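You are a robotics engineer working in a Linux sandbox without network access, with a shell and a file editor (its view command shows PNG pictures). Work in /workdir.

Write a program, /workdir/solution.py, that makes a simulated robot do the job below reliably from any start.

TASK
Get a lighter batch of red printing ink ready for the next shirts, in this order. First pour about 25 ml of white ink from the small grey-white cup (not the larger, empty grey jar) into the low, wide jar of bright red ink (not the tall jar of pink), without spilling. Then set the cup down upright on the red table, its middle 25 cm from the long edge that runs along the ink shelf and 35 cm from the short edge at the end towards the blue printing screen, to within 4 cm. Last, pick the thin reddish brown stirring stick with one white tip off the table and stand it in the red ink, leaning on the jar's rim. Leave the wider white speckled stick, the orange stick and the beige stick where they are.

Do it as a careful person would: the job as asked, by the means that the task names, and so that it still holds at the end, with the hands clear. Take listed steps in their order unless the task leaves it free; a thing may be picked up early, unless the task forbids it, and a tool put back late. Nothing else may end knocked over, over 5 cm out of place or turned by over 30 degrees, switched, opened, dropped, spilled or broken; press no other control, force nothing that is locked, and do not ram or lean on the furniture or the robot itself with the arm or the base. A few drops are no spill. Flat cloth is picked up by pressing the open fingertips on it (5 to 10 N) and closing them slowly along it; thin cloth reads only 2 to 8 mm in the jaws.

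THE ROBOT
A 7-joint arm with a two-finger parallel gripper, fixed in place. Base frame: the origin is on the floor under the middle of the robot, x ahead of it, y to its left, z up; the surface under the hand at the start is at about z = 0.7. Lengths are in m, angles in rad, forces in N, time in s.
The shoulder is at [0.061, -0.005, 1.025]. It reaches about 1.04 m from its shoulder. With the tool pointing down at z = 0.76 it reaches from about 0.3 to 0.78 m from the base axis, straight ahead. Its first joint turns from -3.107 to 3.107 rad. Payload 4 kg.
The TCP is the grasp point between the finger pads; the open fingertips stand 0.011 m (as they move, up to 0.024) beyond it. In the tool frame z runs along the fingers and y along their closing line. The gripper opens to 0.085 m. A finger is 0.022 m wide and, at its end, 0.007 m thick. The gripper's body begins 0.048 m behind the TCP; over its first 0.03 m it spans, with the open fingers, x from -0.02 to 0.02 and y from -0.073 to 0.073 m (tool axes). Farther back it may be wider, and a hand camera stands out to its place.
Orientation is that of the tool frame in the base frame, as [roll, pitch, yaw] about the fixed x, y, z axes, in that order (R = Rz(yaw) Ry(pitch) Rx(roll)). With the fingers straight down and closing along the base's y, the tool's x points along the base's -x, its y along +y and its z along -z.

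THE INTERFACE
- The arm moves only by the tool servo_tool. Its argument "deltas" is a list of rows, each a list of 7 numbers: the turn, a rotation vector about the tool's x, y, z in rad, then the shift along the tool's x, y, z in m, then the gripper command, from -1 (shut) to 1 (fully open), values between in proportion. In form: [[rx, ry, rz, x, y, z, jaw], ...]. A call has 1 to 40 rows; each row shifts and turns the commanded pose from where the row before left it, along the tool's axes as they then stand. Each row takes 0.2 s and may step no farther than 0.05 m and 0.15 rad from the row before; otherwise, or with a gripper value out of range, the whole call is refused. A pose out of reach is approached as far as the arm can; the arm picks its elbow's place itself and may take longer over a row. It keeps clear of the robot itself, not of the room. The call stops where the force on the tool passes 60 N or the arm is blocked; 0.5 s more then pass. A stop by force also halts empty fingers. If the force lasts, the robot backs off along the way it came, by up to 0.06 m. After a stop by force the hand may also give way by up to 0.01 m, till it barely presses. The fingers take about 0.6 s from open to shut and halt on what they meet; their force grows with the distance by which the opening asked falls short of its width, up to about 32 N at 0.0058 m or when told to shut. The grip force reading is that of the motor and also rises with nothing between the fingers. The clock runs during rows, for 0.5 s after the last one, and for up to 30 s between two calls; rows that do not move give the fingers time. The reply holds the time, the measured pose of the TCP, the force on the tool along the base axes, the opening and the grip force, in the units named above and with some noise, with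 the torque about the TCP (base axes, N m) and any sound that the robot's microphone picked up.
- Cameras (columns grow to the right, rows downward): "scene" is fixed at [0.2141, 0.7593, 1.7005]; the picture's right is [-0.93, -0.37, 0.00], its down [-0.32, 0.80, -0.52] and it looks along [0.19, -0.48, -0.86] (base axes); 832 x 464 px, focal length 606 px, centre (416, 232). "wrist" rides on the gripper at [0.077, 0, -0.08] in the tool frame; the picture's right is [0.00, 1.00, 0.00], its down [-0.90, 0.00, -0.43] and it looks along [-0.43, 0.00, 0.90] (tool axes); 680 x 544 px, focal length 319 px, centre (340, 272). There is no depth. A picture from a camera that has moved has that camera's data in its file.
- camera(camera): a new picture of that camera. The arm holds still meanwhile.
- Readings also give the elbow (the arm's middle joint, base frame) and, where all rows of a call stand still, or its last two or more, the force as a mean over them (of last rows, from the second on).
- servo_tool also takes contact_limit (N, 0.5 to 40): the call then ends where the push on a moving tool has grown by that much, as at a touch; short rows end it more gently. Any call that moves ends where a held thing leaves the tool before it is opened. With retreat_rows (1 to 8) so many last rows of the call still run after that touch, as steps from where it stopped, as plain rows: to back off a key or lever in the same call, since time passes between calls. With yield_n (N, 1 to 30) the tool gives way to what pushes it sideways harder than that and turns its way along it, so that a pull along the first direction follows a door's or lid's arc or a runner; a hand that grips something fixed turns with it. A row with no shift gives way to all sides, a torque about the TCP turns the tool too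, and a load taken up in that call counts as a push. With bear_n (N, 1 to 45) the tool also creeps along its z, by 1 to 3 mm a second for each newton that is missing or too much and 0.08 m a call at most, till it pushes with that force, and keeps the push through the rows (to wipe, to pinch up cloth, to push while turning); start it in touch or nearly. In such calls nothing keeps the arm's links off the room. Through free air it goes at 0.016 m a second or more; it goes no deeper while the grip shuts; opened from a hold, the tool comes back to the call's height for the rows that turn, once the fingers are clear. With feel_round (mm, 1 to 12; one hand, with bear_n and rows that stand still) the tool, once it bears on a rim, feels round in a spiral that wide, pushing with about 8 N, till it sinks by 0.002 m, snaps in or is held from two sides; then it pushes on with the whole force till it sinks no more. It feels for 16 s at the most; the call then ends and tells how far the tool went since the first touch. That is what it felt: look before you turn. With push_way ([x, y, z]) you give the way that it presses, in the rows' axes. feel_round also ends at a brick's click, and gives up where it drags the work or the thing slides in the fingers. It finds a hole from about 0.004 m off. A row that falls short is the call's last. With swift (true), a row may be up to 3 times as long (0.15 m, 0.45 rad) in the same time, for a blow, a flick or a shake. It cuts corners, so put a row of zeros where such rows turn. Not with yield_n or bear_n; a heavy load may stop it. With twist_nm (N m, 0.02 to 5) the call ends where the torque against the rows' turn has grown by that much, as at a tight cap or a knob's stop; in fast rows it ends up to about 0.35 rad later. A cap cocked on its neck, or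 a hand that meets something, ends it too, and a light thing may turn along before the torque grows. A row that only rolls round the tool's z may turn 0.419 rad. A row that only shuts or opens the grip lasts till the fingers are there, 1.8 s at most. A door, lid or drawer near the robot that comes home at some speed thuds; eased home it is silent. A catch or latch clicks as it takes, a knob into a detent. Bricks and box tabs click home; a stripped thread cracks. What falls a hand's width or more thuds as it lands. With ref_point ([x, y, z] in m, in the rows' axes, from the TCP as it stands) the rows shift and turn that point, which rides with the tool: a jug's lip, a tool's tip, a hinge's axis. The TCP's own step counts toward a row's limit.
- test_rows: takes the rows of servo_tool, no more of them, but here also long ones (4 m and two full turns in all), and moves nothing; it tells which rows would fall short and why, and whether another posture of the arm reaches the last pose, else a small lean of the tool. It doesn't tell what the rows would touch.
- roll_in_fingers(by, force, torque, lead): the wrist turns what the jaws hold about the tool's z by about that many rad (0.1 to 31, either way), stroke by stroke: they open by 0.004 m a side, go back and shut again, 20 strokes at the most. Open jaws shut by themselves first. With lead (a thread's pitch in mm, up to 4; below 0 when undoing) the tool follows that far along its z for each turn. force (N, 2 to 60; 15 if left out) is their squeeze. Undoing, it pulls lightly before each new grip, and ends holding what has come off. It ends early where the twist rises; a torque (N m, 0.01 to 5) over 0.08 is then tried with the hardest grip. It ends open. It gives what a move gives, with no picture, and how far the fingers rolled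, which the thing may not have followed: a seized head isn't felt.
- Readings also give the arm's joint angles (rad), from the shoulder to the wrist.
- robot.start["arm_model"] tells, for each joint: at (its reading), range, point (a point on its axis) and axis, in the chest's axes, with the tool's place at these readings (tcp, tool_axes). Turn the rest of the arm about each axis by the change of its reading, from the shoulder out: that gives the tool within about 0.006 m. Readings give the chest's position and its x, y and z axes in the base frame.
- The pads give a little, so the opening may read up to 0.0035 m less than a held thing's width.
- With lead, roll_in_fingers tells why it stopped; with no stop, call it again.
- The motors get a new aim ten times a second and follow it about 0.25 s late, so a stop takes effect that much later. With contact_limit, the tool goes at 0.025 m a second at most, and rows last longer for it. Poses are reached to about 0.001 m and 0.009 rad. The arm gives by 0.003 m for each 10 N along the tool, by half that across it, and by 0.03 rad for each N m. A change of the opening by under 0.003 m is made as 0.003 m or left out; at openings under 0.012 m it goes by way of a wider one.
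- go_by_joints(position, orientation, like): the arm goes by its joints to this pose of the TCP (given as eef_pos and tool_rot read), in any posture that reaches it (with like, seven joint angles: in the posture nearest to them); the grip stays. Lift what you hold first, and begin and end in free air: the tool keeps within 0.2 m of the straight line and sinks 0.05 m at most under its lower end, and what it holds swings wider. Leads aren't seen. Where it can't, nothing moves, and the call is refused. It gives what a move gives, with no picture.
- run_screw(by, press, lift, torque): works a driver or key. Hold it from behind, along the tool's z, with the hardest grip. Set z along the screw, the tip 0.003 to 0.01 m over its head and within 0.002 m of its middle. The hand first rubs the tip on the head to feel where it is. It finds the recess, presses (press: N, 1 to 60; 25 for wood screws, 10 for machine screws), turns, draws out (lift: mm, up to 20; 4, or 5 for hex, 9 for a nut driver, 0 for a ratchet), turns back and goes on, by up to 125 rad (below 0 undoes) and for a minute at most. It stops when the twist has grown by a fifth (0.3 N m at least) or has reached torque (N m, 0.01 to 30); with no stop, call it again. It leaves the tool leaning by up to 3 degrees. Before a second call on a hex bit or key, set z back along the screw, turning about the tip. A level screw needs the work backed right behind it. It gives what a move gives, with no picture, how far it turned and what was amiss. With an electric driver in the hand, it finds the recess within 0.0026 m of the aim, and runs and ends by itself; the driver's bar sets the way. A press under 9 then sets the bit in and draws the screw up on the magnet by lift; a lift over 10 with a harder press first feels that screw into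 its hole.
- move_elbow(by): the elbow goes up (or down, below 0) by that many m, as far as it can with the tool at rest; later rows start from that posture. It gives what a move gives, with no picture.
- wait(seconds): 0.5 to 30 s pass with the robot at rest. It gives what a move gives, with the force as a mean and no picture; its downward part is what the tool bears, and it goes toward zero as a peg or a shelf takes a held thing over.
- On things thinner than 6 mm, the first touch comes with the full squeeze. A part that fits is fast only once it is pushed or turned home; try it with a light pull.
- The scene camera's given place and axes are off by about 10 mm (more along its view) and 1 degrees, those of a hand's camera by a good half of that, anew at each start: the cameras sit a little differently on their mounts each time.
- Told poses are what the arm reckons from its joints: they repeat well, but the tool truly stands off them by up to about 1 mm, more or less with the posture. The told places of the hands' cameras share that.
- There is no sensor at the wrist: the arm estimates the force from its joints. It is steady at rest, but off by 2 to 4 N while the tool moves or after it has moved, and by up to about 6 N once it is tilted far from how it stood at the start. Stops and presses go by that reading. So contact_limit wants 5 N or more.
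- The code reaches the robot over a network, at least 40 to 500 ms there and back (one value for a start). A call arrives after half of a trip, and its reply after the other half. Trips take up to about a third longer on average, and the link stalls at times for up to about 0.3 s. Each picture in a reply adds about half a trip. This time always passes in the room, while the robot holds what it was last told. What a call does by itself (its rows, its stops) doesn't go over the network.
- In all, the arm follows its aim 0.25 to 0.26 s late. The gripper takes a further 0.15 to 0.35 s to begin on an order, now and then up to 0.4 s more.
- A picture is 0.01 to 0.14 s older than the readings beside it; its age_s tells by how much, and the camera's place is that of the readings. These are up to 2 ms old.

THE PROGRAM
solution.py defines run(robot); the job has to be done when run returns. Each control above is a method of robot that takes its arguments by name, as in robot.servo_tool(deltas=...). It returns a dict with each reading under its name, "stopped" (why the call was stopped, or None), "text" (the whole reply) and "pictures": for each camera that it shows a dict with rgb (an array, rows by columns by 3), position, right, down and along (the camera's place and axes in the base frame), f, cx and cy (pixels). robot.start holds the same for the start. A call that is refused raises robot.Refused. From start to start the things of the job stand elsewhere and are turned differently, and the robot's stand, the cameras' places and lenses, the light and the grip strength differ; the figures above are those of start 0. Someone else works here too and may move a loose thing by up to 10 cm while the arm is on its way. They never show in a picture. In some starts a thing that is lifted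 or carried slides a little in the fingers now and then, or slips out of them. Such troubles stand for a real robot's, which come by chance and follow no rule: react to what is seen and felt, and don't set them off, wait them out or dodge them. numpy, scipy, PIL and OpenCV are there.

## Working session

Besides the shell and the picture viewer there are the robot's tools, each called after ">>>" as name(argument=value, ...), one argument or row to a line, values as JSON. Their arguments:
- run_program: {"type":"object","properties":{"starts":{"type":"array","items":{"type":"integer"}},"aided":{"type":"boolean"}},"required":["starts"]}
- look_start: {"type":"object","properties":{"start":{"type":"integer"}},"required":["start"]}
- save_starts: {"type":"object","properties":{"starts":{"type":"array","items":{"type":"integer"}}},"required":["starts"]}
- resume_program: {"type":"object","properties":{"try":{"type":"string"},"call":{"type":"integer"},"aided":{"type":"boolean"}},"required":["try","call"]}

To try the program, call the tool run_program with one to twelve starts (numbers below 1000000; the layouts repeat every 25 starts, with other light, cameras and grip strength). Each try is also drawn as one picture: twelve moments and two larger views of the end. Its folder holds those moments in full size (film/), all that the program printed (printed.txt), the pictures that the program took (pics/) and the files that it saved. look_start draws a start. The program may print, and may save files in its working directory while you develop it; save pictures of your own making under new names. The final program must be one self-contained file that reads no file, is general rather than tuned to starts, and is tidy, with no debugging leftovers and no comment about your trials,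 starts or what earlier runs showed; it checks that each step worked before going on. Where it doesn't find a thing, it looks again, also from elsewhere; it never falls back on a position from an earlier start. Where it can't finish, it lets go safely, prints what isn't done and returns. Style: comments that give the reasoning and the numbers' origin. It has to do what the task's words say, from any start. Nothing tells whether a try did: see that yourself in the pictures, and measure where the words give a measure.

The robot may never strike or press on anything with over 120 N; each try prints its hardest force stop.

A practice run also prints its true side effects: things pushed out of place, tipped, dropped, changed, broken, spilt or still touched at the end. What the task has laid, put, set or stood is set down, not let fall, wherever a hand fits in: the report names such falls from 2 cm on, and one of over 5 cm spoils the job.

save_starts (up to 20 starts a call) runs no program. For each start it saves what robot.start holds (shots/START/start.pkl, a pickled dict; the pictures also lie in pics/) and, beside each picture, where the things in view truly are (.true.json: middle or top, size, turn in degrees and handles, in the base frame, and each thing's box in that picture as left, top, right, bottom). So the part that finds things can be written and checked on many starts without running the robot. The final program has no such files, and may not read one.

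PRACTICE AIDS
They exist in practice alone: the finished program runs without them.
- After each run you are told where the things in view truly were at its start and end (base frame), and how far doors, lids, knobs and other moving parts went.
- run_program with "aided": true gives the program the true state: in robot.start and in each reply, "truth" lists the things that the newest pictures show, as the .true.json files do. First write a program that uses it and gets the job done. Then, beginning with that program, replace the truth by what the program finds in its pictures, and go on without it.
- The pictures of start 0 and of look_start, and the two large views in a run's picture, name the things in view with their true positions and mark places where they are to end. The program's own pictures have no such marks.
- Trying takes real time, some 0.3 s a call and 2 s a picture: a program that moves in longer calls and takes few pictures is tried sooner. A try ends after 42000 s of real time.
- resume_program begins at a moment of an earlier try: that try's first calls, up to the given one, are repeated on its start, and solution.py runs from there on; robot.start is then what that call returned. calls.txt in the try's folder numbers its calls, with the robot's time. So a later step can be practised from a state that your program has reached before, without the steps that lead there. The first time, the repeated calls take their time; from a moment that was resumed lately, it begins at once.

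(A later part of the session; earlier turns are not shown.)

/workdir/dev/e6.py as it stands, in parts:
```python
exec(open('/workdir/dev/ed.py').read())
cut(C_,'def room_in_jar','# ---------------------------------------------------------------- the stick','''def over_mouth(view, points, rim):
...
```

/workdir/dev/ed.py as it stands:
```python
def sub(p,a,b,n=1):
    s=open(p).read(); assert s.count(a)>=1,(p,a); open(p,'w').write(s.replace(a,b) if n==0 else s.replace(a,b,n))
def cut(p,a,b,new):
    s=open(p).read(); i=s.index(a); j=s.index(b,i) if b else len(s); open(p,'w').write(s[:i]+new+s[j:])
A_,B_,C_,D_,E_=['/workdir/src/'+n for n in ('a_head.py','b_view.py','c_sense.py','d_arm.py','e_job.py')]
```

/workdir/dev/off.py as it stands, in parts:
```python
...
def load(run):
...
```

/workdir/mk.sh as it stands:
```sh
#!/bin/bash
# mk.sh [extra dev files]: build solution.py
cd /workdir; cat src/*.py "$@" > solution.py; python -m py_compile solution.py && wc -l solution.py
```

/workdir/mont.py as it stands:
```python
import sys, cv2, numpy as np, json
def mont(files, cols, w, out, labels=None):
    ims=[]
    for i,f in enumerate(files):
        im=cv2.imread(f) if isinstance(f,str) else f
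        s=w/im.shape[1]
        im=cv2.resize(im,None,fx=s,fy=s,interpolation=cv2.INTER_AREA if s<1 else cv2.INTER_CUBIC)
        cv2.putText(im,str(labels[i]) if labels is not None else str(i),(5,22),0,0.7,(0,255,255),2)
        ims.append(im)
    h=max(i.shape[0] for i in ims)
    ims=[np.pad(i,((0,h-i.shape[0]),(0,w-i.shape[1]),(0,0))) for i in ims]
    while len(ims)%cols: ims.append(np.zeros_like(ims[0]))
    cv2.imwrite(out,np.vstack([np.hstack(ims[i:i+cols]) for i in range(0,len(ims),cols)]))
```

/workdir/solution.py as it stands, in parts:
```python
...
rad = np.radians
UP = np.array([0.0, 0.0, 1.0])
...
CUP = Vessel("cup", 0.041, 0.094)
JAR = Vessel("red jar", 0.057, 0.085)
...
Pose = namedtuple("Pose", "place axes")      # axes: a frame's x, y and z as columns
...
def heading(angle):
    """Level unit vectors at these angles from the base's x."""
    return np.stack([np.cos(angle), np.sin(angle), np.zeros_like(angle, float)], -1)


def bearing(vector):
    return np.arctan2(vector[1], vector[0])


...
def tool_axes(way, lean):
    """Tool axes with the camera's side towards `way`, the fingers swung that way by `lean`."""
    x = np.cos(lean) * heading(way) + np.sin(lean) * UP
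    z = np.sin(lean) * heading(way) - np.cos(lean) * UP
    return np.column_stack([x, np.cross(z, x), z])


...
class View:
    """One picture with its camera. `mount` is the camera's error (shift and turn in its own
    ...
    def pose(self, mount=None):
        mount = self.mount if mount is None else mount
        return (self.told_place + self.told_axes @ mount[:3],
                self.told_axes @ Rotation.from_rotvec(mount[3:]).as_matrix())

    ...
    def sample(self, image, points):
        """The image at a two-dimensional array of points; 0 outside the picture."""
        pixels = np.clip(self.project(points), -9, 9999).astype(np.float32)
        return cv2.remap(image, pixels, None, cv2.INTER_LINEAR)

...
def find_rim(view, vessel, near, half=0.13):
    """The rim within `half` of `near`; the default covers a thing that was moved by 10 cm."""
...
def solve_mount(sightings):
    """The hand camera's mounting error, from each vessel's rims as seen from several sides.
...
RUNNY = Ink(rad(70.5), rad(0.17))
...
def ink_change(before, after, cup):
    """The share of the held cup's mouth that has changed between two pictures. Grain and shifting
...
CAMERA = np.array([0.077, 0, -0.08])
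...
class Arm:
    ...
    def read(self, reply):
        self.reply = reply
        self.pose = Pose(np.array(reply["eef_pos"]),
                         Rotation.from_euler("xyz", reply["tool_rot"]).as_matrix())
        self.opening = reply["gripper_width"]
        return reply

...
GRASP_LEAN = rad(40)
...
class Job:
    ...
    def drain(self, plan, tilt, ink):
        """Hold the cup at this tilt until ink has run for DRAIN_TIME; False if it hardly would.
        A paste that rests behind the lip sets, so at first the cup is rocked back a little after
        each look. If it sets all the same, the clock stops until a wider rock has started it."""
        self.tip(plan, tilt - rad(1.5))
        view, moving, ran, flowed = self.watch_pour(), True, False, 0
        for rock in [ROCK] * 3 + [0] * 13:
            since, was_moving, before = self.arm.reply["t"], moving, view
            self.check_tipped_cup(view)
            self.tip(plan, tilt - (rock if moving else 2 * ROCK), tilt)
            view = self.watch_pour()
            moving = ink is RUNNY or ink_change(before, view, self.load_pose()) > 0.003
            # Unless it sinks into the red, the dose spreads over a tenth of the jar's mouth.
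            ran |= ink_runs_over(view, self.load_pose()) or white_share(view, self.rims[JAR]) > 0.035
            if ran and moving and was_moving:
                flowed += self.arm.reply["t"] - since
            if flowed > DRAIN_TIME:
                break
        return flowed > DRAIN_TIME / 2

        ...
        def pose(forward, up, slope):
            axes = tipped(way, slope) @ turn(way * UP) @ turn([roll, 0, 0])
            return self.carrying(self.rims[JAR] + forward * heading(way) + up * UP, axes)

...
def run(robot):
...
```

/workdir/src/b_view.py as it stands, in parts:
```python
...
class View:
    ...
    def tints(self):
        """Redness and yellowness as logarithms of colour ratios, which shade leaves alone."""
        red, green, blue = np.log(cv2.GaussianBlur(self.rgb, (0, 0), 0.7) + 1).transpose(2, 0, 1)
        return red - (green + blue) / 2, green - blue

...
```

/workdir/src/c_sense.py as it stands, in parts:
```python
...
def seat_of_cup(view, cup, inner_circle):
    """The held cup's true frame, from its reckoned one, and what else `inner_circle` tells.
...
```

```bash
cd /workdir && python3 - <<'EOF'
exec(open('dev/ed.py').read())
sub(E_,"            moving = ink is RUNNY or","            # Even its last slow flow changes nearly 1 % of the cup's mouth between two looks.\n            moving = ink is RUNNY or")
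EOF
./mk.sh && grep -c "development only" solution.py; cp solution.py dev/clean_046.py
```

```text
1470 solution.py
0
```

>>> run_program(
  starts=[301,303,305,308,310,312,316,319,320,324],
)

```text
start 301: the program ran to its end; ended at 208 s after 110 calls; force stops 0; side effects: none; picture: runs/046_start301/film.png
truly, at the start (base frame, m): white mixing cup middle [0.342, 0.516, 0.747], turned -41.0 degrees; red ink jar middle [0.418, 0.387, 0.743], turned -141.0 degrees; folding table top [0.403, 0.333, 0.7], turned -45.0 degrees; stirring stick middle [0.475, 0.108, 0.702], turned -45.0 degrees; red jar top [0.418, 0.387, 0.704], turned -141.0 degrees; sponge middle [0.097, 0.429, 0.718]; paper sheet middle [0.115, 0.429, 0.7], its own corners [[0.026, 0.349, 0.7], [0.176, 0.326, 0.7], [0.205, 0.509, 0.7], [0.055, 0.533, 0.7]], 100% lying open; open mixing tub middle [0.01, 0.612, 0.748], turned -45.0 degrees; empty grey jar middle [0.267, 0.713, 0.766], turned -45.0 degrees; pink jar middle [0.469, 0.62, 0.778], turned -45.0 degrees
truly, at the end (base frame, m): white mixing cup middle [0.589, 0.34, 0.747], turned -45.0 degrees; red ink jar middle [0.418, 0.387, 0.743], turned -141.0 degrees; stirring stick middle [0.381, 0.392, 0.776], turned -97.0 degrees; red jar top [0.418, 0.387, 0.704], turned -141.0 degrees; stirring stick middle [0.566, 0.577, 0.811], turned 179.0 degrees; green jar middle [0.565, 0.562, 0.78], turned -45.0 degrees; pink jar middle [0.469, 0.62, 0.778], turned -45.0 degrees; blue jar middle [0.667, 0.519, 0.778], turned -45.0 degrees; stirring stick middle [0.704, 0.413, 0.757], turned -86.0 degrees; paper sheet middle [0.115, 0.429, 0.7], its own corners [[0.026, 0.349, 0.7], [0.176, 0.326, 0.7], [0.205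, 0.509, 0.7], [0.055, 0.533, 0.7]], 100% lying open; sponge middle [0.097, 0.429, 0.718]; oil pouch middle [0.739, 0.198, 0.802], turned -45.0 degrees; empty grey jar middle [0.267, 0.713, 0.766], turned -45.0 degrees; yellow mixing cup middle [0.747, 0.417, 0.729], turned -45.0 degrees

start 303: the program ran to its end; ended at 209 s after 113 calls; force stops 0; side effects: none; picture: runs/046_start303/film.png
truly, at the start (base frame, m): white mixing cup middle [0.348, -0.009, 0.747], turned -161.0 degrees; red ink jar middle [0.506, -0.102, 0.743], turned -138.0 degrees; folding table top [0.47, -0.15, 0.7], turned -90.0 degrees; stirring stick middle [0.362, -0.36, 0.702], turned -90.0 degrees; red jar top [0.506, -0.102, 0.704], turned -138.0 degrees; oil pouch middle [0.612, -0.483, 0.802], turned -90.0 degrees
truly, at the end (base frame, m): white mixing cup middle [0.599, -0.271, 0.747], turned 85.0 degrees; red ink jar middle [0.506, -0.102, 0.743], turned -138.0 degrees; stirring stick middle [0.468, -0.099, 0.776], turned -95.0 degrees; red jar top [0.506, -0.102, 0.704], turned -138.0 degrees; stirring stick middle [0.758, -0.093, 0.811], turned 134.0 degrees; pink jar middle [0.72, 0.006, 0.778], turned -90.0 degrees; green jar middle [0.747, -0.103, 0.78], turned -90.0 degrees; sponge middle [0.322, 0.135, 0.718]; paper sheet middle [0.335, 0.122, 0.7], its own corners [[0.215, 0.129, 0.7], [0.304, 0.006, 0.7], [0.455, 0.115, 0.7], [0.366, 0.238, 0.7]], 100% lying open; blue jar middle [0.788, -0.205, 0.778], turned -90.0 degrees; stirring stick middle [0.74, -0.306, 0.757], turned -131.0 degrees; empty grey jar middle [0.643, 0.215, 0.766], turned -90.0 degrees

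start 305: the program ran to its end; ended at 315 s after 147 calls; force stops 0; side effects: none; picture: runs/046_start305/film.png
truly, at the start (base frame, m): white mixing cup middle [0.268, 0.329, 0.747], turned -146.0 degrees; red ink jar middle [0.447, 0.422, 0.743], turned 35.0 degrees; folding table top [0.403, 0.333, 0.7], turned -45.0 degrees; stirring stick middle [0.475, 0.108, 0.702], turned -45.0 degrees; red jar top [0.447, 0.422, 0.704], turned 35.0 degrees; stirring stick middle [0.566, 0.577, 0.811], turned 179.0 degrees
truly, at the end (base frame, m): white mixing cup middle [0.583, 0.338, 0.747], turned -124.0 degrees; red ink jar middle [0.447, 0.422, 0.743], turned 35.0 degrees; folding table top [0.403, 0.333, 0.7], turned -45.0 degrees; stirring stick middle [0.413, 0.438, 0.776], turned -118.0 degrees; red jar top [0.447, 0.422, 0.704], turned 35.0 degrees; stirring stick middle [0.566, 0.577, 0.811], turned 179.0 degrees; green jar middle [0.565, 0.562, 0.78], turned -45.0 degrees; pink jar middle [0.469, 0.62, 0.778], turned -45.0 degrees; blue jar middle [0.667, 0.519, 0.778], turned -45.0 degrees; stirring stick middle [0.704, 0.413, 0.757], turned -86.0 degrees; empty grey jar middle [0.267, 0.713, 0.766], turned -45.0 degrees; yellow mixing cup middle [0.747, 0.417, 0.729], turned -45.0 degrees; paper sheet middle [0.115, 0.429, 0.7], its own corners [[0.026, 0.349, 0.7], [0.176, 0.326, 0.7], [0.205, 0.509, 0.7], [0.055, 0.533, 0.7]], 100% lying open; sponge middle [0.097, 0.429, 0.718]; oil pouch middle [0.739, 0.198, 0.802], turned -45.0 degrees
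Setback: the cup does not sit in the fingers as it should.
Setback: the stick is not where it was.

start 308: the program ran to its end; ended at 237 s after 125 calls; force stops 0; side effects: none; picture: runs/046_start308/film.png
truly, at the start (base frame, m): white mixing cup middle [0.366, 0.2, 0.747], turned -40.0 degrees; red ink jar middle [0.499, 0.359, 0.743], turned 22.0 degrees; folding table top [0.474, 0.262, 0.7], turned -45.0 degrees; stirring stick middle [0.546, 0.037, 0.702], turned -45.0 degrees; red jar top [0.499, 0.359, 0.704], turned 22.0 degrees
truly, at the end (base frame, m): white mixing cup middle [0.652, 0.269, 0.747], turned 17.0 degrees; red ink jar middle [0.499, 0.359, 0.743], turned 22.0 degrees; folding table top [0.474, 0.262, 0.7], turned -45.0 degrees; stirring stick middle [0.466, 0.378, 0.776], turned -121.0 degrees; red jar top [0.499, 0.359, 0.704], turned 22.0 degrees; stirring stick middle [0.637, 0.506, 0.811], turned 179.0 degrees; pink jar middle [0.54, 0.549, 0.778], turned -45.0 degrees; green jar middle [0.636, 0.491, 0.78], turned -45.0 degrees; blue jar middle [0.738, 0.448, 0.778], turned -45.0 degrees; stirring stick middle [0.775, 0.342, 0.757], turned -86.0 degrees; empty grey jar middle [0.338, 0.642, 0.766], turned -45.0 degrees; paper sheet middle [0.186, 0.359, 0.7], its own corners [[0.096, 0.279, 0.7], [0.246, 0.255, 0.7], [0.276, 0.438, 0.7], [0.125, 0.462, 0.7]], 100% lying open; sponge middle [0.168, 0.358, 0.718]; yellow mixing cup middle [0.818, 0.346, 0.729], turned -45.0 degrees
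Setback: the stick is not where it was.

start 310: the program ran to its end; ended at 292 s after 152 calls; force stops 0; side effects: none; picture: runs/046_start310/film.png
truly, at the start (base frame, m): white mixing cup middle [0.286, 0.52, 0.747], turned 152.0 degrees; red ink jar middle [0.462, 0.384, 0.743], turned -10.0 degrees; folding table top [0.474, 0.262, 0.7], turned -45.0 degrees; stirring stick middle [0.546, 0.037, 0.702], turned -45.0 degrees
truly, at the end (base frame, m): white mixing cup middle [0.653, 0.268, 0.747], turned 114.0 degrees; red ink jar middle [0.462, 0.384, 0.743], turned -10.0 degrees; folding table top [0.474, 0.262, 0.7], turned -45.0 degrees; stirring stick middle [0.427, 0.398, 0.776], turned -113.0 degrees; red jar top [0.462, 0.384, 0.704], turned -10.0 degrees; stirring stick middle [0.637, 0.506, 0.811], turned 179.0 degrees; pink jar middle [0.54, 0.549, 0.778], turned -45.0 degrees; green jar middle [0.636, 0.491, 0.78], turned -45.0 degrees; empty grey jar middle [0.338, 0.642, 0.766], turned -45.0 degrees; sponge middle [0.168, 0.358, 0.718]; paper sheet middle [0.186, 0.359, 0.7], its own corners [[0.096, 0.279, 0.7], [0.246, 0.255, 0.7], [0.276, 0.438, 0.7], [0.125, 0.462, 0.7]], 100% lying open; blue jar middle [0.738, 0.448, 0.778], turned -45.0 degrees; stirring stick middle [0.775, 0.342, 0.757], turned -86.0 degrees
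truly, parts that move: sprayer trigger turns from 0 (shut) to 20 (open) degrees: -0 at the start, -0 to -0 on the way, -0 at the end
Setback: the arm did not get there (stopped in row 5: the held thing left the tool; the commanded pose is now the measured one).
Setback: the arm did not get there (stopped in row 5: the held thing left the tool; the commanded pose is now the measured one).

start 312: the program ran to its end; ended at 191 s after 113 calls; force stops 0; side effects: none; picture: runs/046_start312/film.png
truly, at the start (base frame, m): white mixing cup middle [0.309, 0.576, 0.747], turned 134.0 degrees; red ink jar middle [0.457, 0.451, 0.743], turned 24.0 degrees; folding table top [0.403, 0.403, 0.7], turned -45.0 degrees; stirring stick middle [0.475, 0.179, 0.702], turned -45.0 degrees; sponge middle [0.097, 0.5, 0.718]; paper sheet middle [0.115, 0.5, 0.7], its own corners [[0.025, 0.42, 0.7], [0.176, 0.396, 0.7], [0.205, 0.58, 0.7], [0.055, 0.604, 0.7]], 100% lying open; open mixing tub middle [0.01, 0.682, 0.748], turned -45.0 degrees
truly, at the end (base frame, m): white mixing cup middle [0.594, 0.407, 0.747], turned 156.0 degrees; red ink jar middle [0.457, 0.451, 0.743], turned 24.0 degrees; folding table top [0.403, 0.403, 0.7], turned -45.0 degrees; stirring stick middle [0.424, 0.471, 0.776], turned -122.0 degrees; red jar top [0.457, 0.451, 0.704], turned 24.0 degrees; stirring stick middle [0.566, 0.648, 0.811], turned 179.0 degrees; green jar middle [0.565, 0.632, 0.78], turned -45.0 degrees; pink jar middle [0.469, 0.69, 0.778], turned -45.0 degrees; blue jar middle [0.667, 0.589, 0.778], turned -45.0 degrees; stirring stick middle [0.704, 0.484, 0.757], turned -86.0 degrees; oil pouch middle [0.739, 0.269, 0.802], turned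 -45.0 degrees; yellow mixing cup middle [0.747, 0.487, 0.729], turned -45.0 degrees; paper sheet middle [0.115, 0.5, 0.7], its own corners [[0.025, 0.42, 0.7], [0.176, 0.396, 0.7], [0.205, 0.58, 0.7], [0.055, 0.604, 0.7]], 100% lying open; sponge middle [0.097, 0.5, 0.718]

start 316: the program ran to its end; ended at 203 s after 110 calls; force stops 0; side effects: none; picture: runs/046_start316/film.png
truly, at the start (base frame, m): white mixing cup middle [0.263, 0.296, 0.747], turned -152.0 degrees; red ink jar middle [0.353, 0.513, 0.743], turned 63.0 degrees; folding table top [0.403, 0.333, 0.7], turned -45.0 degrees; stirring stick middle [0.475, 0.108, 0.702], turned -45.0 degrees; oil pouch middle [0.739, 0.198, 0.802], turned -45.0 degrees
truly, at the end (base frame, m): white mixing cup middle [0.582, 0.338, 0.747], turned -105.0 degrees; red ink jar middle [0.353, 0.514, 0.743], turned 63.0 degrees; folding table top [0.403, 0.333, 0.7], turned -45.0 degrees; stirring stick middle [0.317, 0.527, 0.777], turned -110.0 degrees; red jar top [0.353, 0.514, 0.704], turned 63.0 degrees; pink jar middle [0.469, 0.62, 0.778], turned -45.0 degrees; stirring stick middle [0.566, 0.577, 0.811], turned 179.0 degrees; green jar middle [0.565, 0.562, 0.78], turned -45.0 degrees; empty grey jar middle [0.267, 0.713, 0.766], turned -45.0 degrees; sponge middle [0.097, 0.429, 0.718]; paper sheet middle [0.115, 0.429, 0.7], its own corners [[0.026, 0.349, 0.7], [0.176, 0.326, 0.7], [0.205, 0.509, 0.7], [0.055, 0.533, 0.7]], 100% lying open; blue jar middle [0.667, 0.519, 0.778], turned -45.0 degrees; open mixing tub middle [0.01, 0.612, 0.748], turned -45.0 degrees; stirring stick middle [0.704, 0.413, 0.757], turned -86.0 degrees

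start 319: the program ran to its end; ended at 211 s after 112 calls; force stops 0; side effects: none; picture: runs/046_start319/film.png
truly, at the start (base frame, m): white mixing cup middle [0.269, 0.756, 0.747], turned 137.0 degrees; red ink jar middle [0.519, 0.552, 0.743], turned 22.0 degrees; folding table top [0.474, 0.474, 0.7], turned -45.0 degrees; stirring stick middle [0.546, 0.249, 0.702], turned -45.0 degrees; red jar top [0.519, 0.552, 0.704], turned 22.0 degrees
truly, at the end (base frame, m): white mixing cup middle [0.665, 0.478, 0.747], turned 113.0 degrees; red ink jar middle [0.519, 0.552, 0.743], turned 22.0 degrees; folding table top [0.474, 0.474, 0.7], turned -45.0 degrees; stirring stick middle [0.487, 0.572, 0.776], turned -122.0 degrees; red jar top [0.519, 0.552, 0.704], turned 22.0 degrees; stirring stick middle [0.637, 0.719, 0.811], turned 179.0 degrees; green jar middle [0.636, 0.703, 0.78], turned -45.0 degrees; pink jar middle [0.54, 0.761, 0.778], turned -45.0 degrees; blue jar middle [0.737, 0.66, 0.778], turned -45.0 degrees; stirring stick middle [0.775, 0.554, 0.757], turned -86.0 degrees; oil pouch middle [0.809, 0.339, 0.802], turned -45.0 degrees; yellow mixing cup middle [0.818, 0.558, 0.729], turned -45.0 degrees; paper sheet middle [0.186, 0.571, 0.7], its own corners [[0.096, 0.491, 0.7], [0.246, 0.467, 0.7], [0.275, 0.651, 0.7], [0.125, 0.674, 0.7]], 100% lying open; sponge middle [0.167, 0.571, 0.718]; empty grey jar middle [0.338, 0.854, 0.766], turned -45.0 degrees
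truly, parts that move: sprayer trigger turns from 0 (shut) to 20 (open) degrees: -0 at the start, -0 to -0 on the way, -0 at the end

start 320: the program ran to its end; ended at 265 s after 121 calls; force stops 0; side effects: none; picture: runs/046_start320/film.png
truly, at the start (base frame, m): white mixing cup middle [0.378, 0.514, 0.747], turned 57.0 degrees; red ink jar middle [0.414, 0.349, 0.743], turned 138.0 degrees; stirring stick middle [0.475, 0.108, 0.702], turned -45.0 degrees
truly, at the end (base frame, m): white mixing cup middle [0.585, 0.342, 0.747], turned 47.0 degrees; red ink jar middle [0.414, 0.349, 0.743], turned 138.0 degrees; folding table top [0.403, 0.333, 0.7], turned -45.0 degrees; stirring stick middle [0.377, 0.34, 0.776], turned -81.0 degrees; red jar top [0.414, 0.349, 0.704], turned 138.0 degrees; stirring stick middle [0.566, 0.577, 0.811], turned 179.0 degrees; green jar middle [0.565, 0.562, 0.78], turned -45.0 degrees; pink jar middle [0.469, 0.62, 0.778], turned -45.0 degrees; stirring stick middle [0.704, 0.413, 0.757], turned -86.0 degrees; blue jar middle [0.667, 0.519, 0.778], turned -45.0 degrees; sponge middle [0.097, 0.429, 0.718]; paper sheet middle [0.115, 0.429, 0.7], its own corners [[0.026, 0.349, 0.7], [0.176, 0.326, 0.7], [0.205, 0.509, 0.7], [0.055, 0.533, 0.7]], 100% lying open; oil pouch middle [0.739, 0.198, 0.802], turned -45.0 degrees
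Setback: the stick is not where it was.

start 324: the program ran to its end; ended at 234 s after 133 calls; force stops 0; side effects: none; picture: runs/046_start324/film.png
truly, at the start (base frame, m): white mixing cup middle [0.583, 0.452, 0.747], turned 60.0 degrees; red ink jar middle [0.401, 0.489, 0.743], turned 143.0 degrees; folding table top [0.474, 0.333, 0.7], turned -45.0 degrees; stirring stick middle [0.546, 0.108, 0.702], turned -45.0 degrees; red jar top [0.401, 0.489, 0.704], turned 143.0 degrees
truly, at the end (base frame, m): white mixing cup middle [0.657, 0.347, 0.747], turned 60.0 degrees; red ink jar middle [0.401, 0.489, 0.743], turned 143.0 degrees; folding table top [0.474, 0.333, 0.7], turned -45.0 degrees; stirring stick middle [0.368, 0.506, 0.776], turned -116.0 degrees; red jar top [0.401, 0.489, 0.704], turned 143.0 degrees; pink jar middle [0.54, 0.62, 0.778], turned -45.0 degrees; stirring stick middle [0.637, 0.577, 0.811], turned 179.0 degrees; empty grey jar middle [0.338, 0.713, 0.766], turned -45.0 degrees; sponge middle [0.167, 0.429, 0.718]; paper sheet middle [0.186, 0.429, 0.7], its own corners [[0.096, 0.349, 0.7], [0.246, 0.326, 0.7], [0.275, 0.509, 0.7], [0.125, 0.533, 0.7]], 100% lying open; green jar middle [0.636, 0.562, 0.78], turned -45.0 degrees; open mixing tub middle [0.081, 0.612, 0.748], turned -45.0 degrees; blue jar middle [0.737, 0.519, 0.778], turned -45.0 degrees
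Setback: the stick is not where it was.
```

```bash
cd /workdir && cmp solution.py dev/clean_046.py && cmp solution.py runs/046_start301/solution.py && echo same; cat > t127.py <<'EOF'
import glob,json,subprocess,shutil
exec(open('solution.py').read())
from mont import mont
D={301:(.589,.34,.418,.387,.403,.333,-45,.342,.516),303:(.599,-.271,.506,-.102,.47,-.15,-90,.348,-.009),305:(.583,.338,.447,.422,.403,.333,-45,.268,.329),
308:(.652,.269,.499,.359,.474,.262,-45,.366,.2),310:(.653,.268,.462,.384,.474,.262,-45,.286,.52),312:(.594,.407,.457,.451,.403,.403,-45,.309,.576),
316:(.582,.338,.353,.514,.403,.333,-45,.263,.296),319:(.665,.478,.519,.552,.474,.474,-45,.269,.756),320:(.585,.342,.414,.349,.403,.333,-45,.378,.514),324:(.657,.347,.401,.489,.474,.333,-45,.583,.452)}
subprocess.run(['python3','t120.py']+[f'046_start{s}:'+','.join(map(str,v[:4])) for s,v in D.items()]); shutil.copy('v/m.png','v/m2.png')
def view(f,m):
    j=json.load(open(f[:-4]+'.json')); j['rgb']=cv2.imread(f)[...,::-1]; v=View(j,m)
    ax=v.told_axes@np.linalg.inv(Rotation.from_matrix(np.column_stack([[0,1,0],[-.9026,0,-.4305],[-.4305,0,.9026]])).as_matrix())
    cax=ax@tool_axes(0,GRASP_LEAN).T
    return v,Pose(v.told_place-ax@CAMERA+0.021*cax[:,2],cax)
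ims=[];lab=[]
for s,(x,y,jx,jy,tx,ty,a,cx,cy) in D.items():
    a=rad(a); o=np.array([x-tx,y-ty,0]); miss=np.hypot(o@heading(a)-.13,o@heading(a+np.pi/2)-.14)
    fs=sorted(glob.glob(f'runs/046_start{s}/pics/*_wrist.png')); js=[json.load(open(f[:-4]+'.json')) for f in fs]
    vs=[view(f,np.zeros(6))[0] for f in fs[:12]]
    m,ci,_=solve_mount({v:list(filter(None,(find_rim(w,v,np.array(r),0.03) for w in vs))) for v,r in ((JAR,[jx,jy,.785]),(CUP,[cx,cy,.794]))})
    p=[view(f,m) for f,j in zip(fs[:-5],js) if 0.84<j['position'][2]<0.96 and j['down'][2]>0.3 and j['along'][2]>-0.86]
    print(s,'miss',round(miss*1e3),'change',[round(1e3*float(ink_change(u[0],*w))) for u,w in zip(p[1:-4],p[2:-4])])
    row=[]
    for v,_ in (p[0],p[-1]):
        far=bearing(ci[JAR]-v.pose()[0]); pts=ci[JAR]+0.052*heading(far+rad(np.linspace(-70,70,100)))[None]-np.arange(0.022,0.057,0.0002)[:,None,None]*UP
        im=v.sample(v.rgb,pts); row.append(np.clip(im*255/np.percentile(im[...,0],98),0,255)[...,::-1].astype(np.uint8))
    ims+=[np.ascontiguousarray(p[k][0].rgb[:420,100:580,::-1].astype(np.uint8)) for k in (3,-5,-4)]+[np.hstack(row)]; lab+=[s]*4
mont(ims,8,210,'v/m.png',lab)
EOF
python3 t127.py
```

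```text
same
301 miss 5 change [369, 171, 43, 30, 37, 25]
303 miss 14 change [113, 58, 42, 24, 16, 19]
305 miss 11 change [109, 77, 31, 17]
308 miss 13 change [98, 143, 38, 23, 20]
310 miss 12 change [59, 87, 16, 1, 78, 76, 51, 58]
312 miss 3 change [99, 50, 34, 25, 16, 16, 10]
316 miss 12 change [85, 66, 57, 21, 15, 11]
319 miss 3 change [90, 62, 34, 31, 1, 17, 17]
320 miss 9 change [92, 56, 38, 16]
324 miss 11 change [59, 33, 60, 40, 34, 27]
```

View /workdir/v/m.png

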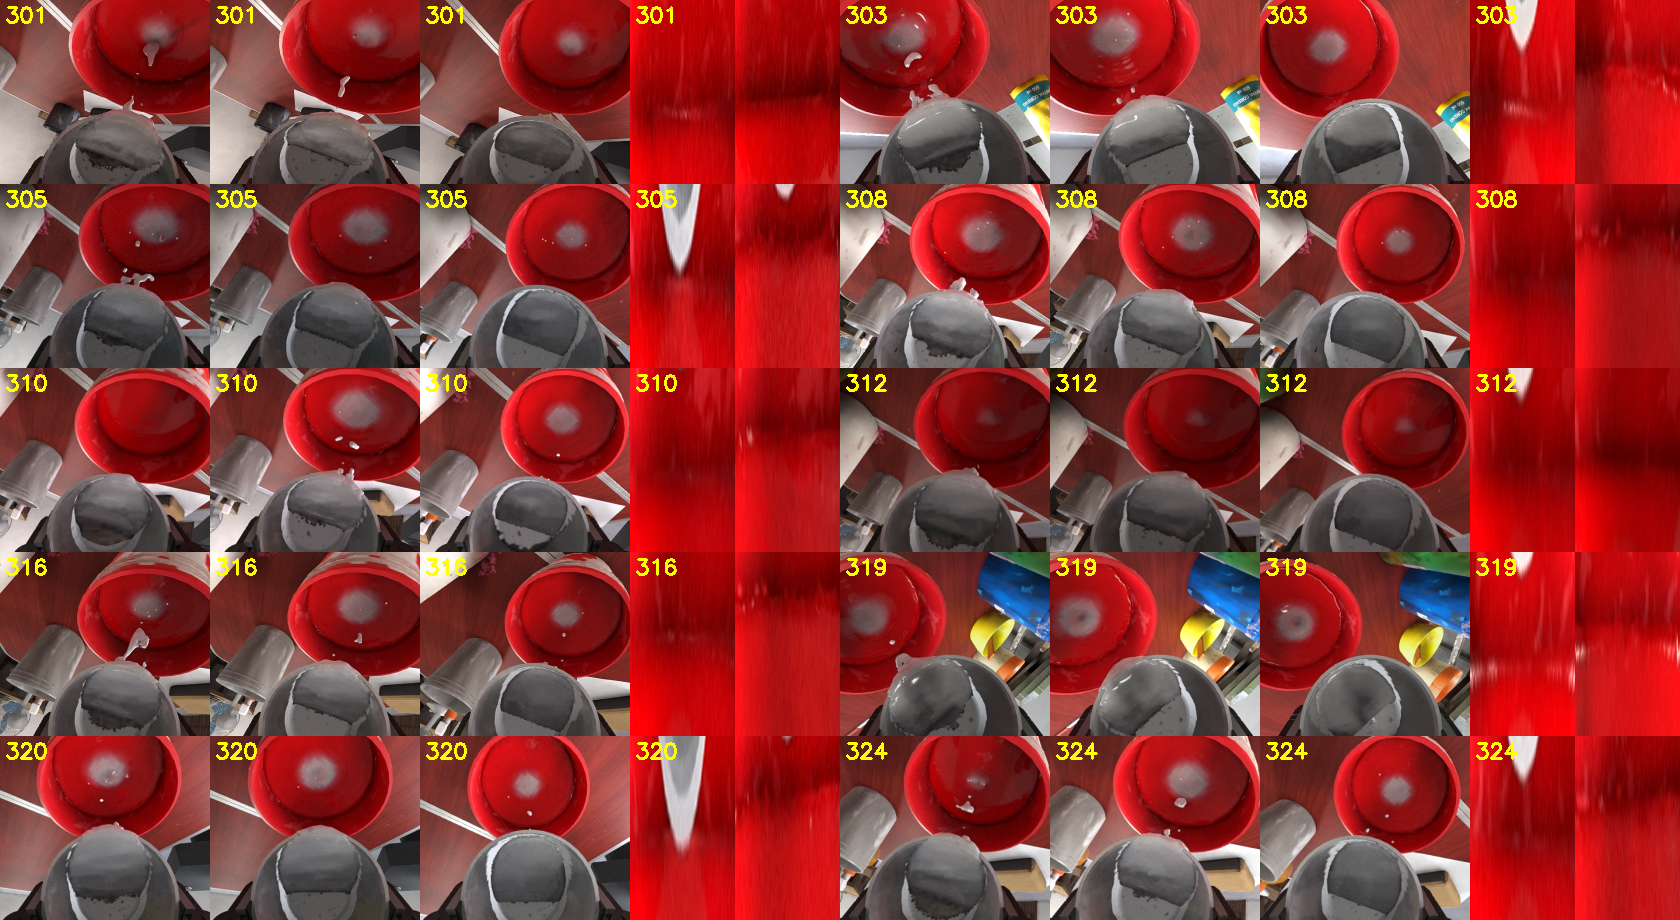

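View /workdir/v/m2.png

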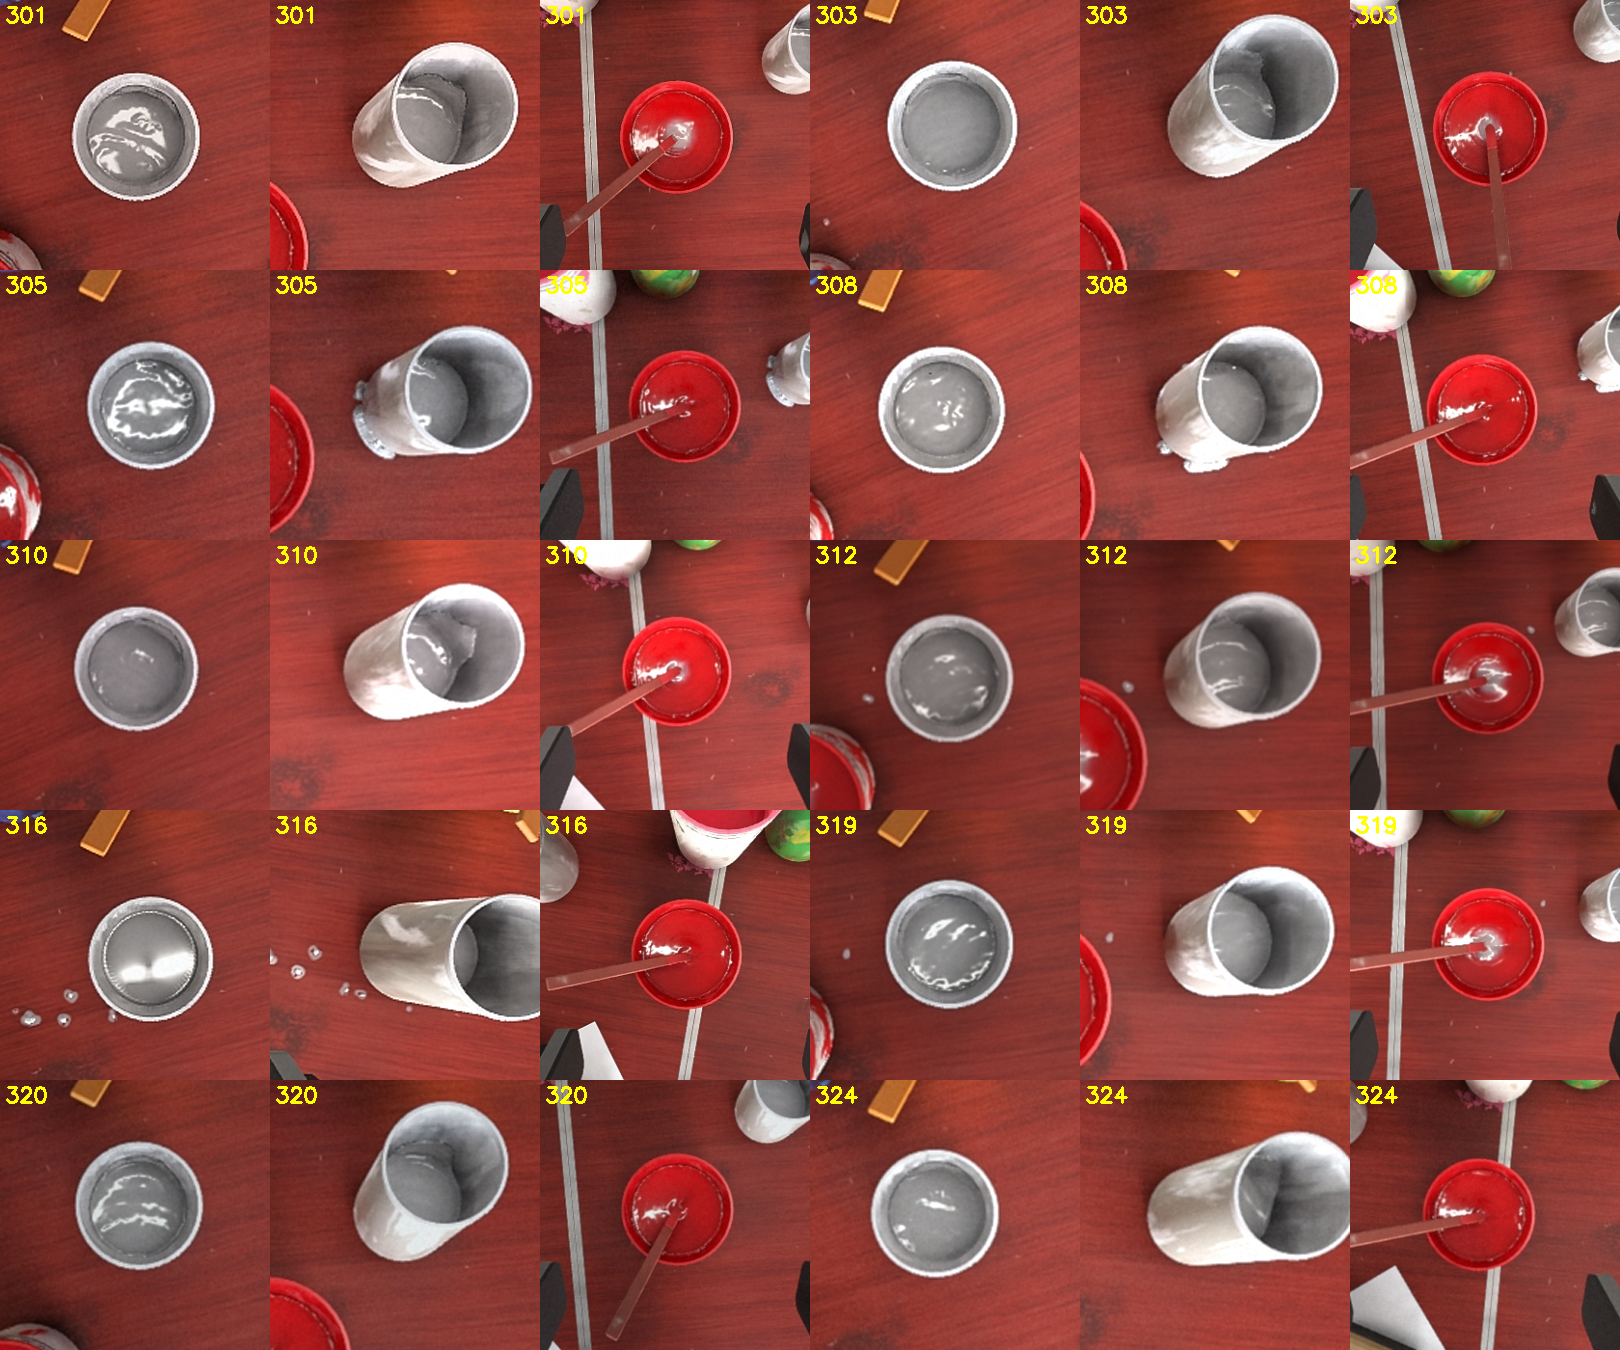

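```bash
cd /workdir && cat > t128.py <<'EOF'
import glob,json,sys
src=open('t127.py').read(); exec(src[:src.index('subprocess.run')]); exec(src[src.index('def view'):src.index('ims=[]')])
dep=np.arange(0.024,0.056,0.0001)
ims=[];lab=[]
for s,(x,y,jx,jy,tx,ty,a,cx,cy) in D.items():
    fs=sorted(glob.glob(f'runs/046_start{s}/pics/*_wrist.png')); js=[json.load(open(f[:-4]+'.json')) for f in fs]
    vs=[view(f,np.zeros(6))[0] for f in fs[:12]]
    m,ci,_=solve_mount({v:list(filter(None,(find_rim(w,v,np.array(r),0.03) for w in vs))) for v,r in ((JAR,[jx,jy,.785]),(CUP,[cx,cy,.794]))})
    I=[i for i,j in enumerate(js[:-5]) if 0.84<j['position'][2]<0.96 and j['down'][2]>0.3 and j['along'][2]>-0.86]
    L=[]
    for i in (I[0],I[-2],I[-1]):
        v,_=view(fs[i],m); far=bearing(ci[JAR]-v.pose()[0]); pts=ci[JAR]+0.052*heading(far+rad(np.linspace(-60,60,100)))[None]-dep[:,None,None]*UP
        im=np.log(v.sample(v.rgb[...,0],pts)+5); ok=v.sample(v.tints[0],pts).min(0)>0.8
        L.append(1e3*dep[ndimage.gaussian_filter1d(np.median(im[:,ok]-im[:,ok].mean(0),axis=1),15).argmin()])
    ml=[seat_of_cup(*view(fs[i],m),ink_level)[1] for i in (I[0]-2,I[-1]+1,I[-1]+2)]
    print(s,np.round(L[0],1),'rise',np.round(L[0]-np.array(L[1:]),1),'cup ml',[x and round(x) for x in ml])
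    if s==312: ims=[fs[i] for i in [I[0]]+I[1:5]+[I[-5],I[-1],I[-1]+1]]
mont(ims,4,440,'v/m.png')
EOF
python3 t128.py
```

```text
301 40.9 rise [2.3 1.9] cup ml [137, None, None]
303 40.2 rise [7.7 7.7] cup ml [117, None, None]
305 38.8 rise [7.7 8. ] cup ml [118, None, None]
308 38.7 rise [8.5 9.1] cup ml [149, None, None]
310 40.2 rise [8. 8.] cup ml [139, None, None]
312 39.6 rise [1.2 1.2] cup ml [142, None, None]
316 35.7 rise [8.2 7.9] cup ml [132, None, None]
319 39.8 rise [5.9 6.1] cup ml [136, None, None]
320 38.7 rise [7.6 7.9] cup ml [143, None, None]
324 39.3 rise [7.1 7.3] cup ml [141, None, None]
```

```bash
cd /workdir && ls && ls dev && cmp solution.py dev/clean_046.py && wc -l src/*.py && ls -d */ | tail -30
```

```text
__pycache__
both.sh
dev
e1.py
mk.sh
mont.py
pics
runs
shots
show.py
solution.py
src
start0
t1.py
t10.py
t100.py
t101.py
t102.py
t103.py
t104.py
t105.py
t106.py
t107.py
t108.py
t109.py
t11.py
t12.py
t120.py
t121.py
t122.py
t123.py
t124.py
t125.py
t126.py
t127.py
t128.py
t13.py
t14.py
t15.py
t16.py
t17.py
t18.py
t19.py
t2.py
t20.py
t21.py
t22.py
t23.py
t24.py
t25.py
t26.py
t27.py
t28.py
t29.py
t3.py
t30.py
t31.py
t32.py
t33.py
t34.py
t35.py
t36.py
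t37.py
t38.py
t39.py
t4.py
t40.py
t41.py
t42.py
t43.py
t44.py
t45.py
t46.py
t47.py
t48.py
t49.py
t5.py
t50.py
t51.py
t52.py
t53.py
t54.py
t55.py
t56.py
t57.py
t58.py
t59.py
t6.py
t60.py
t61.py
t62.py
t63.py
t64.py
t65.py
t66.py
t67.py
t68.py
t69.py
t7.py
t70.py
t71.py
t72.py
t73.py
t74.py
t75.py
t76.py
t77.py
t78.py
t79.py
t8.py
t80.py
t81.py
t82.py
t83.py
t84.py
t85.py
t86.py
t87.py
t88.py
t89.py
t9.py
t90.py
t91.py
t92.py
t93.py
t94.py
t95.py
t96.py
t97.py
t98.py
t99.py
tr.py
v
axis.py
base.py
c_sense_before_template.txt
cache.py
clean_039.py
clean_046.py
cuplevel.py
e1.py
e10.py
e11.py
e12.py
e13.py
e14.py
e15.py
e16.py
e2.py
e3.py
e4.py
e5.py
e6.py
e7.py
e8.py
e9.py
ed.py
newfind.py
off.py
old_c_sense.txt
old_e_job.txt
src_before_pour
vis0.py
wrap.py
x_cal.py
x_cycle.py
x_dose.py
x_drip.py
x_dump.py
x_flow.py
x_jolt.py
x_rear.py
x_scale.py
x_slide.py
x_survey.py
x_tilt.py
x_wake.py
x_watch.py
x_weigh.py
y_a.py
  121 src/a_head.py
  308 src/b_view.py
  281 src/c_sense.py
  127 src/d_arm.py
  633 src/e_job.py
 1470 total
__pycache__/
dev/
pics/
runs/
shots/
src/
start0/
v/
```

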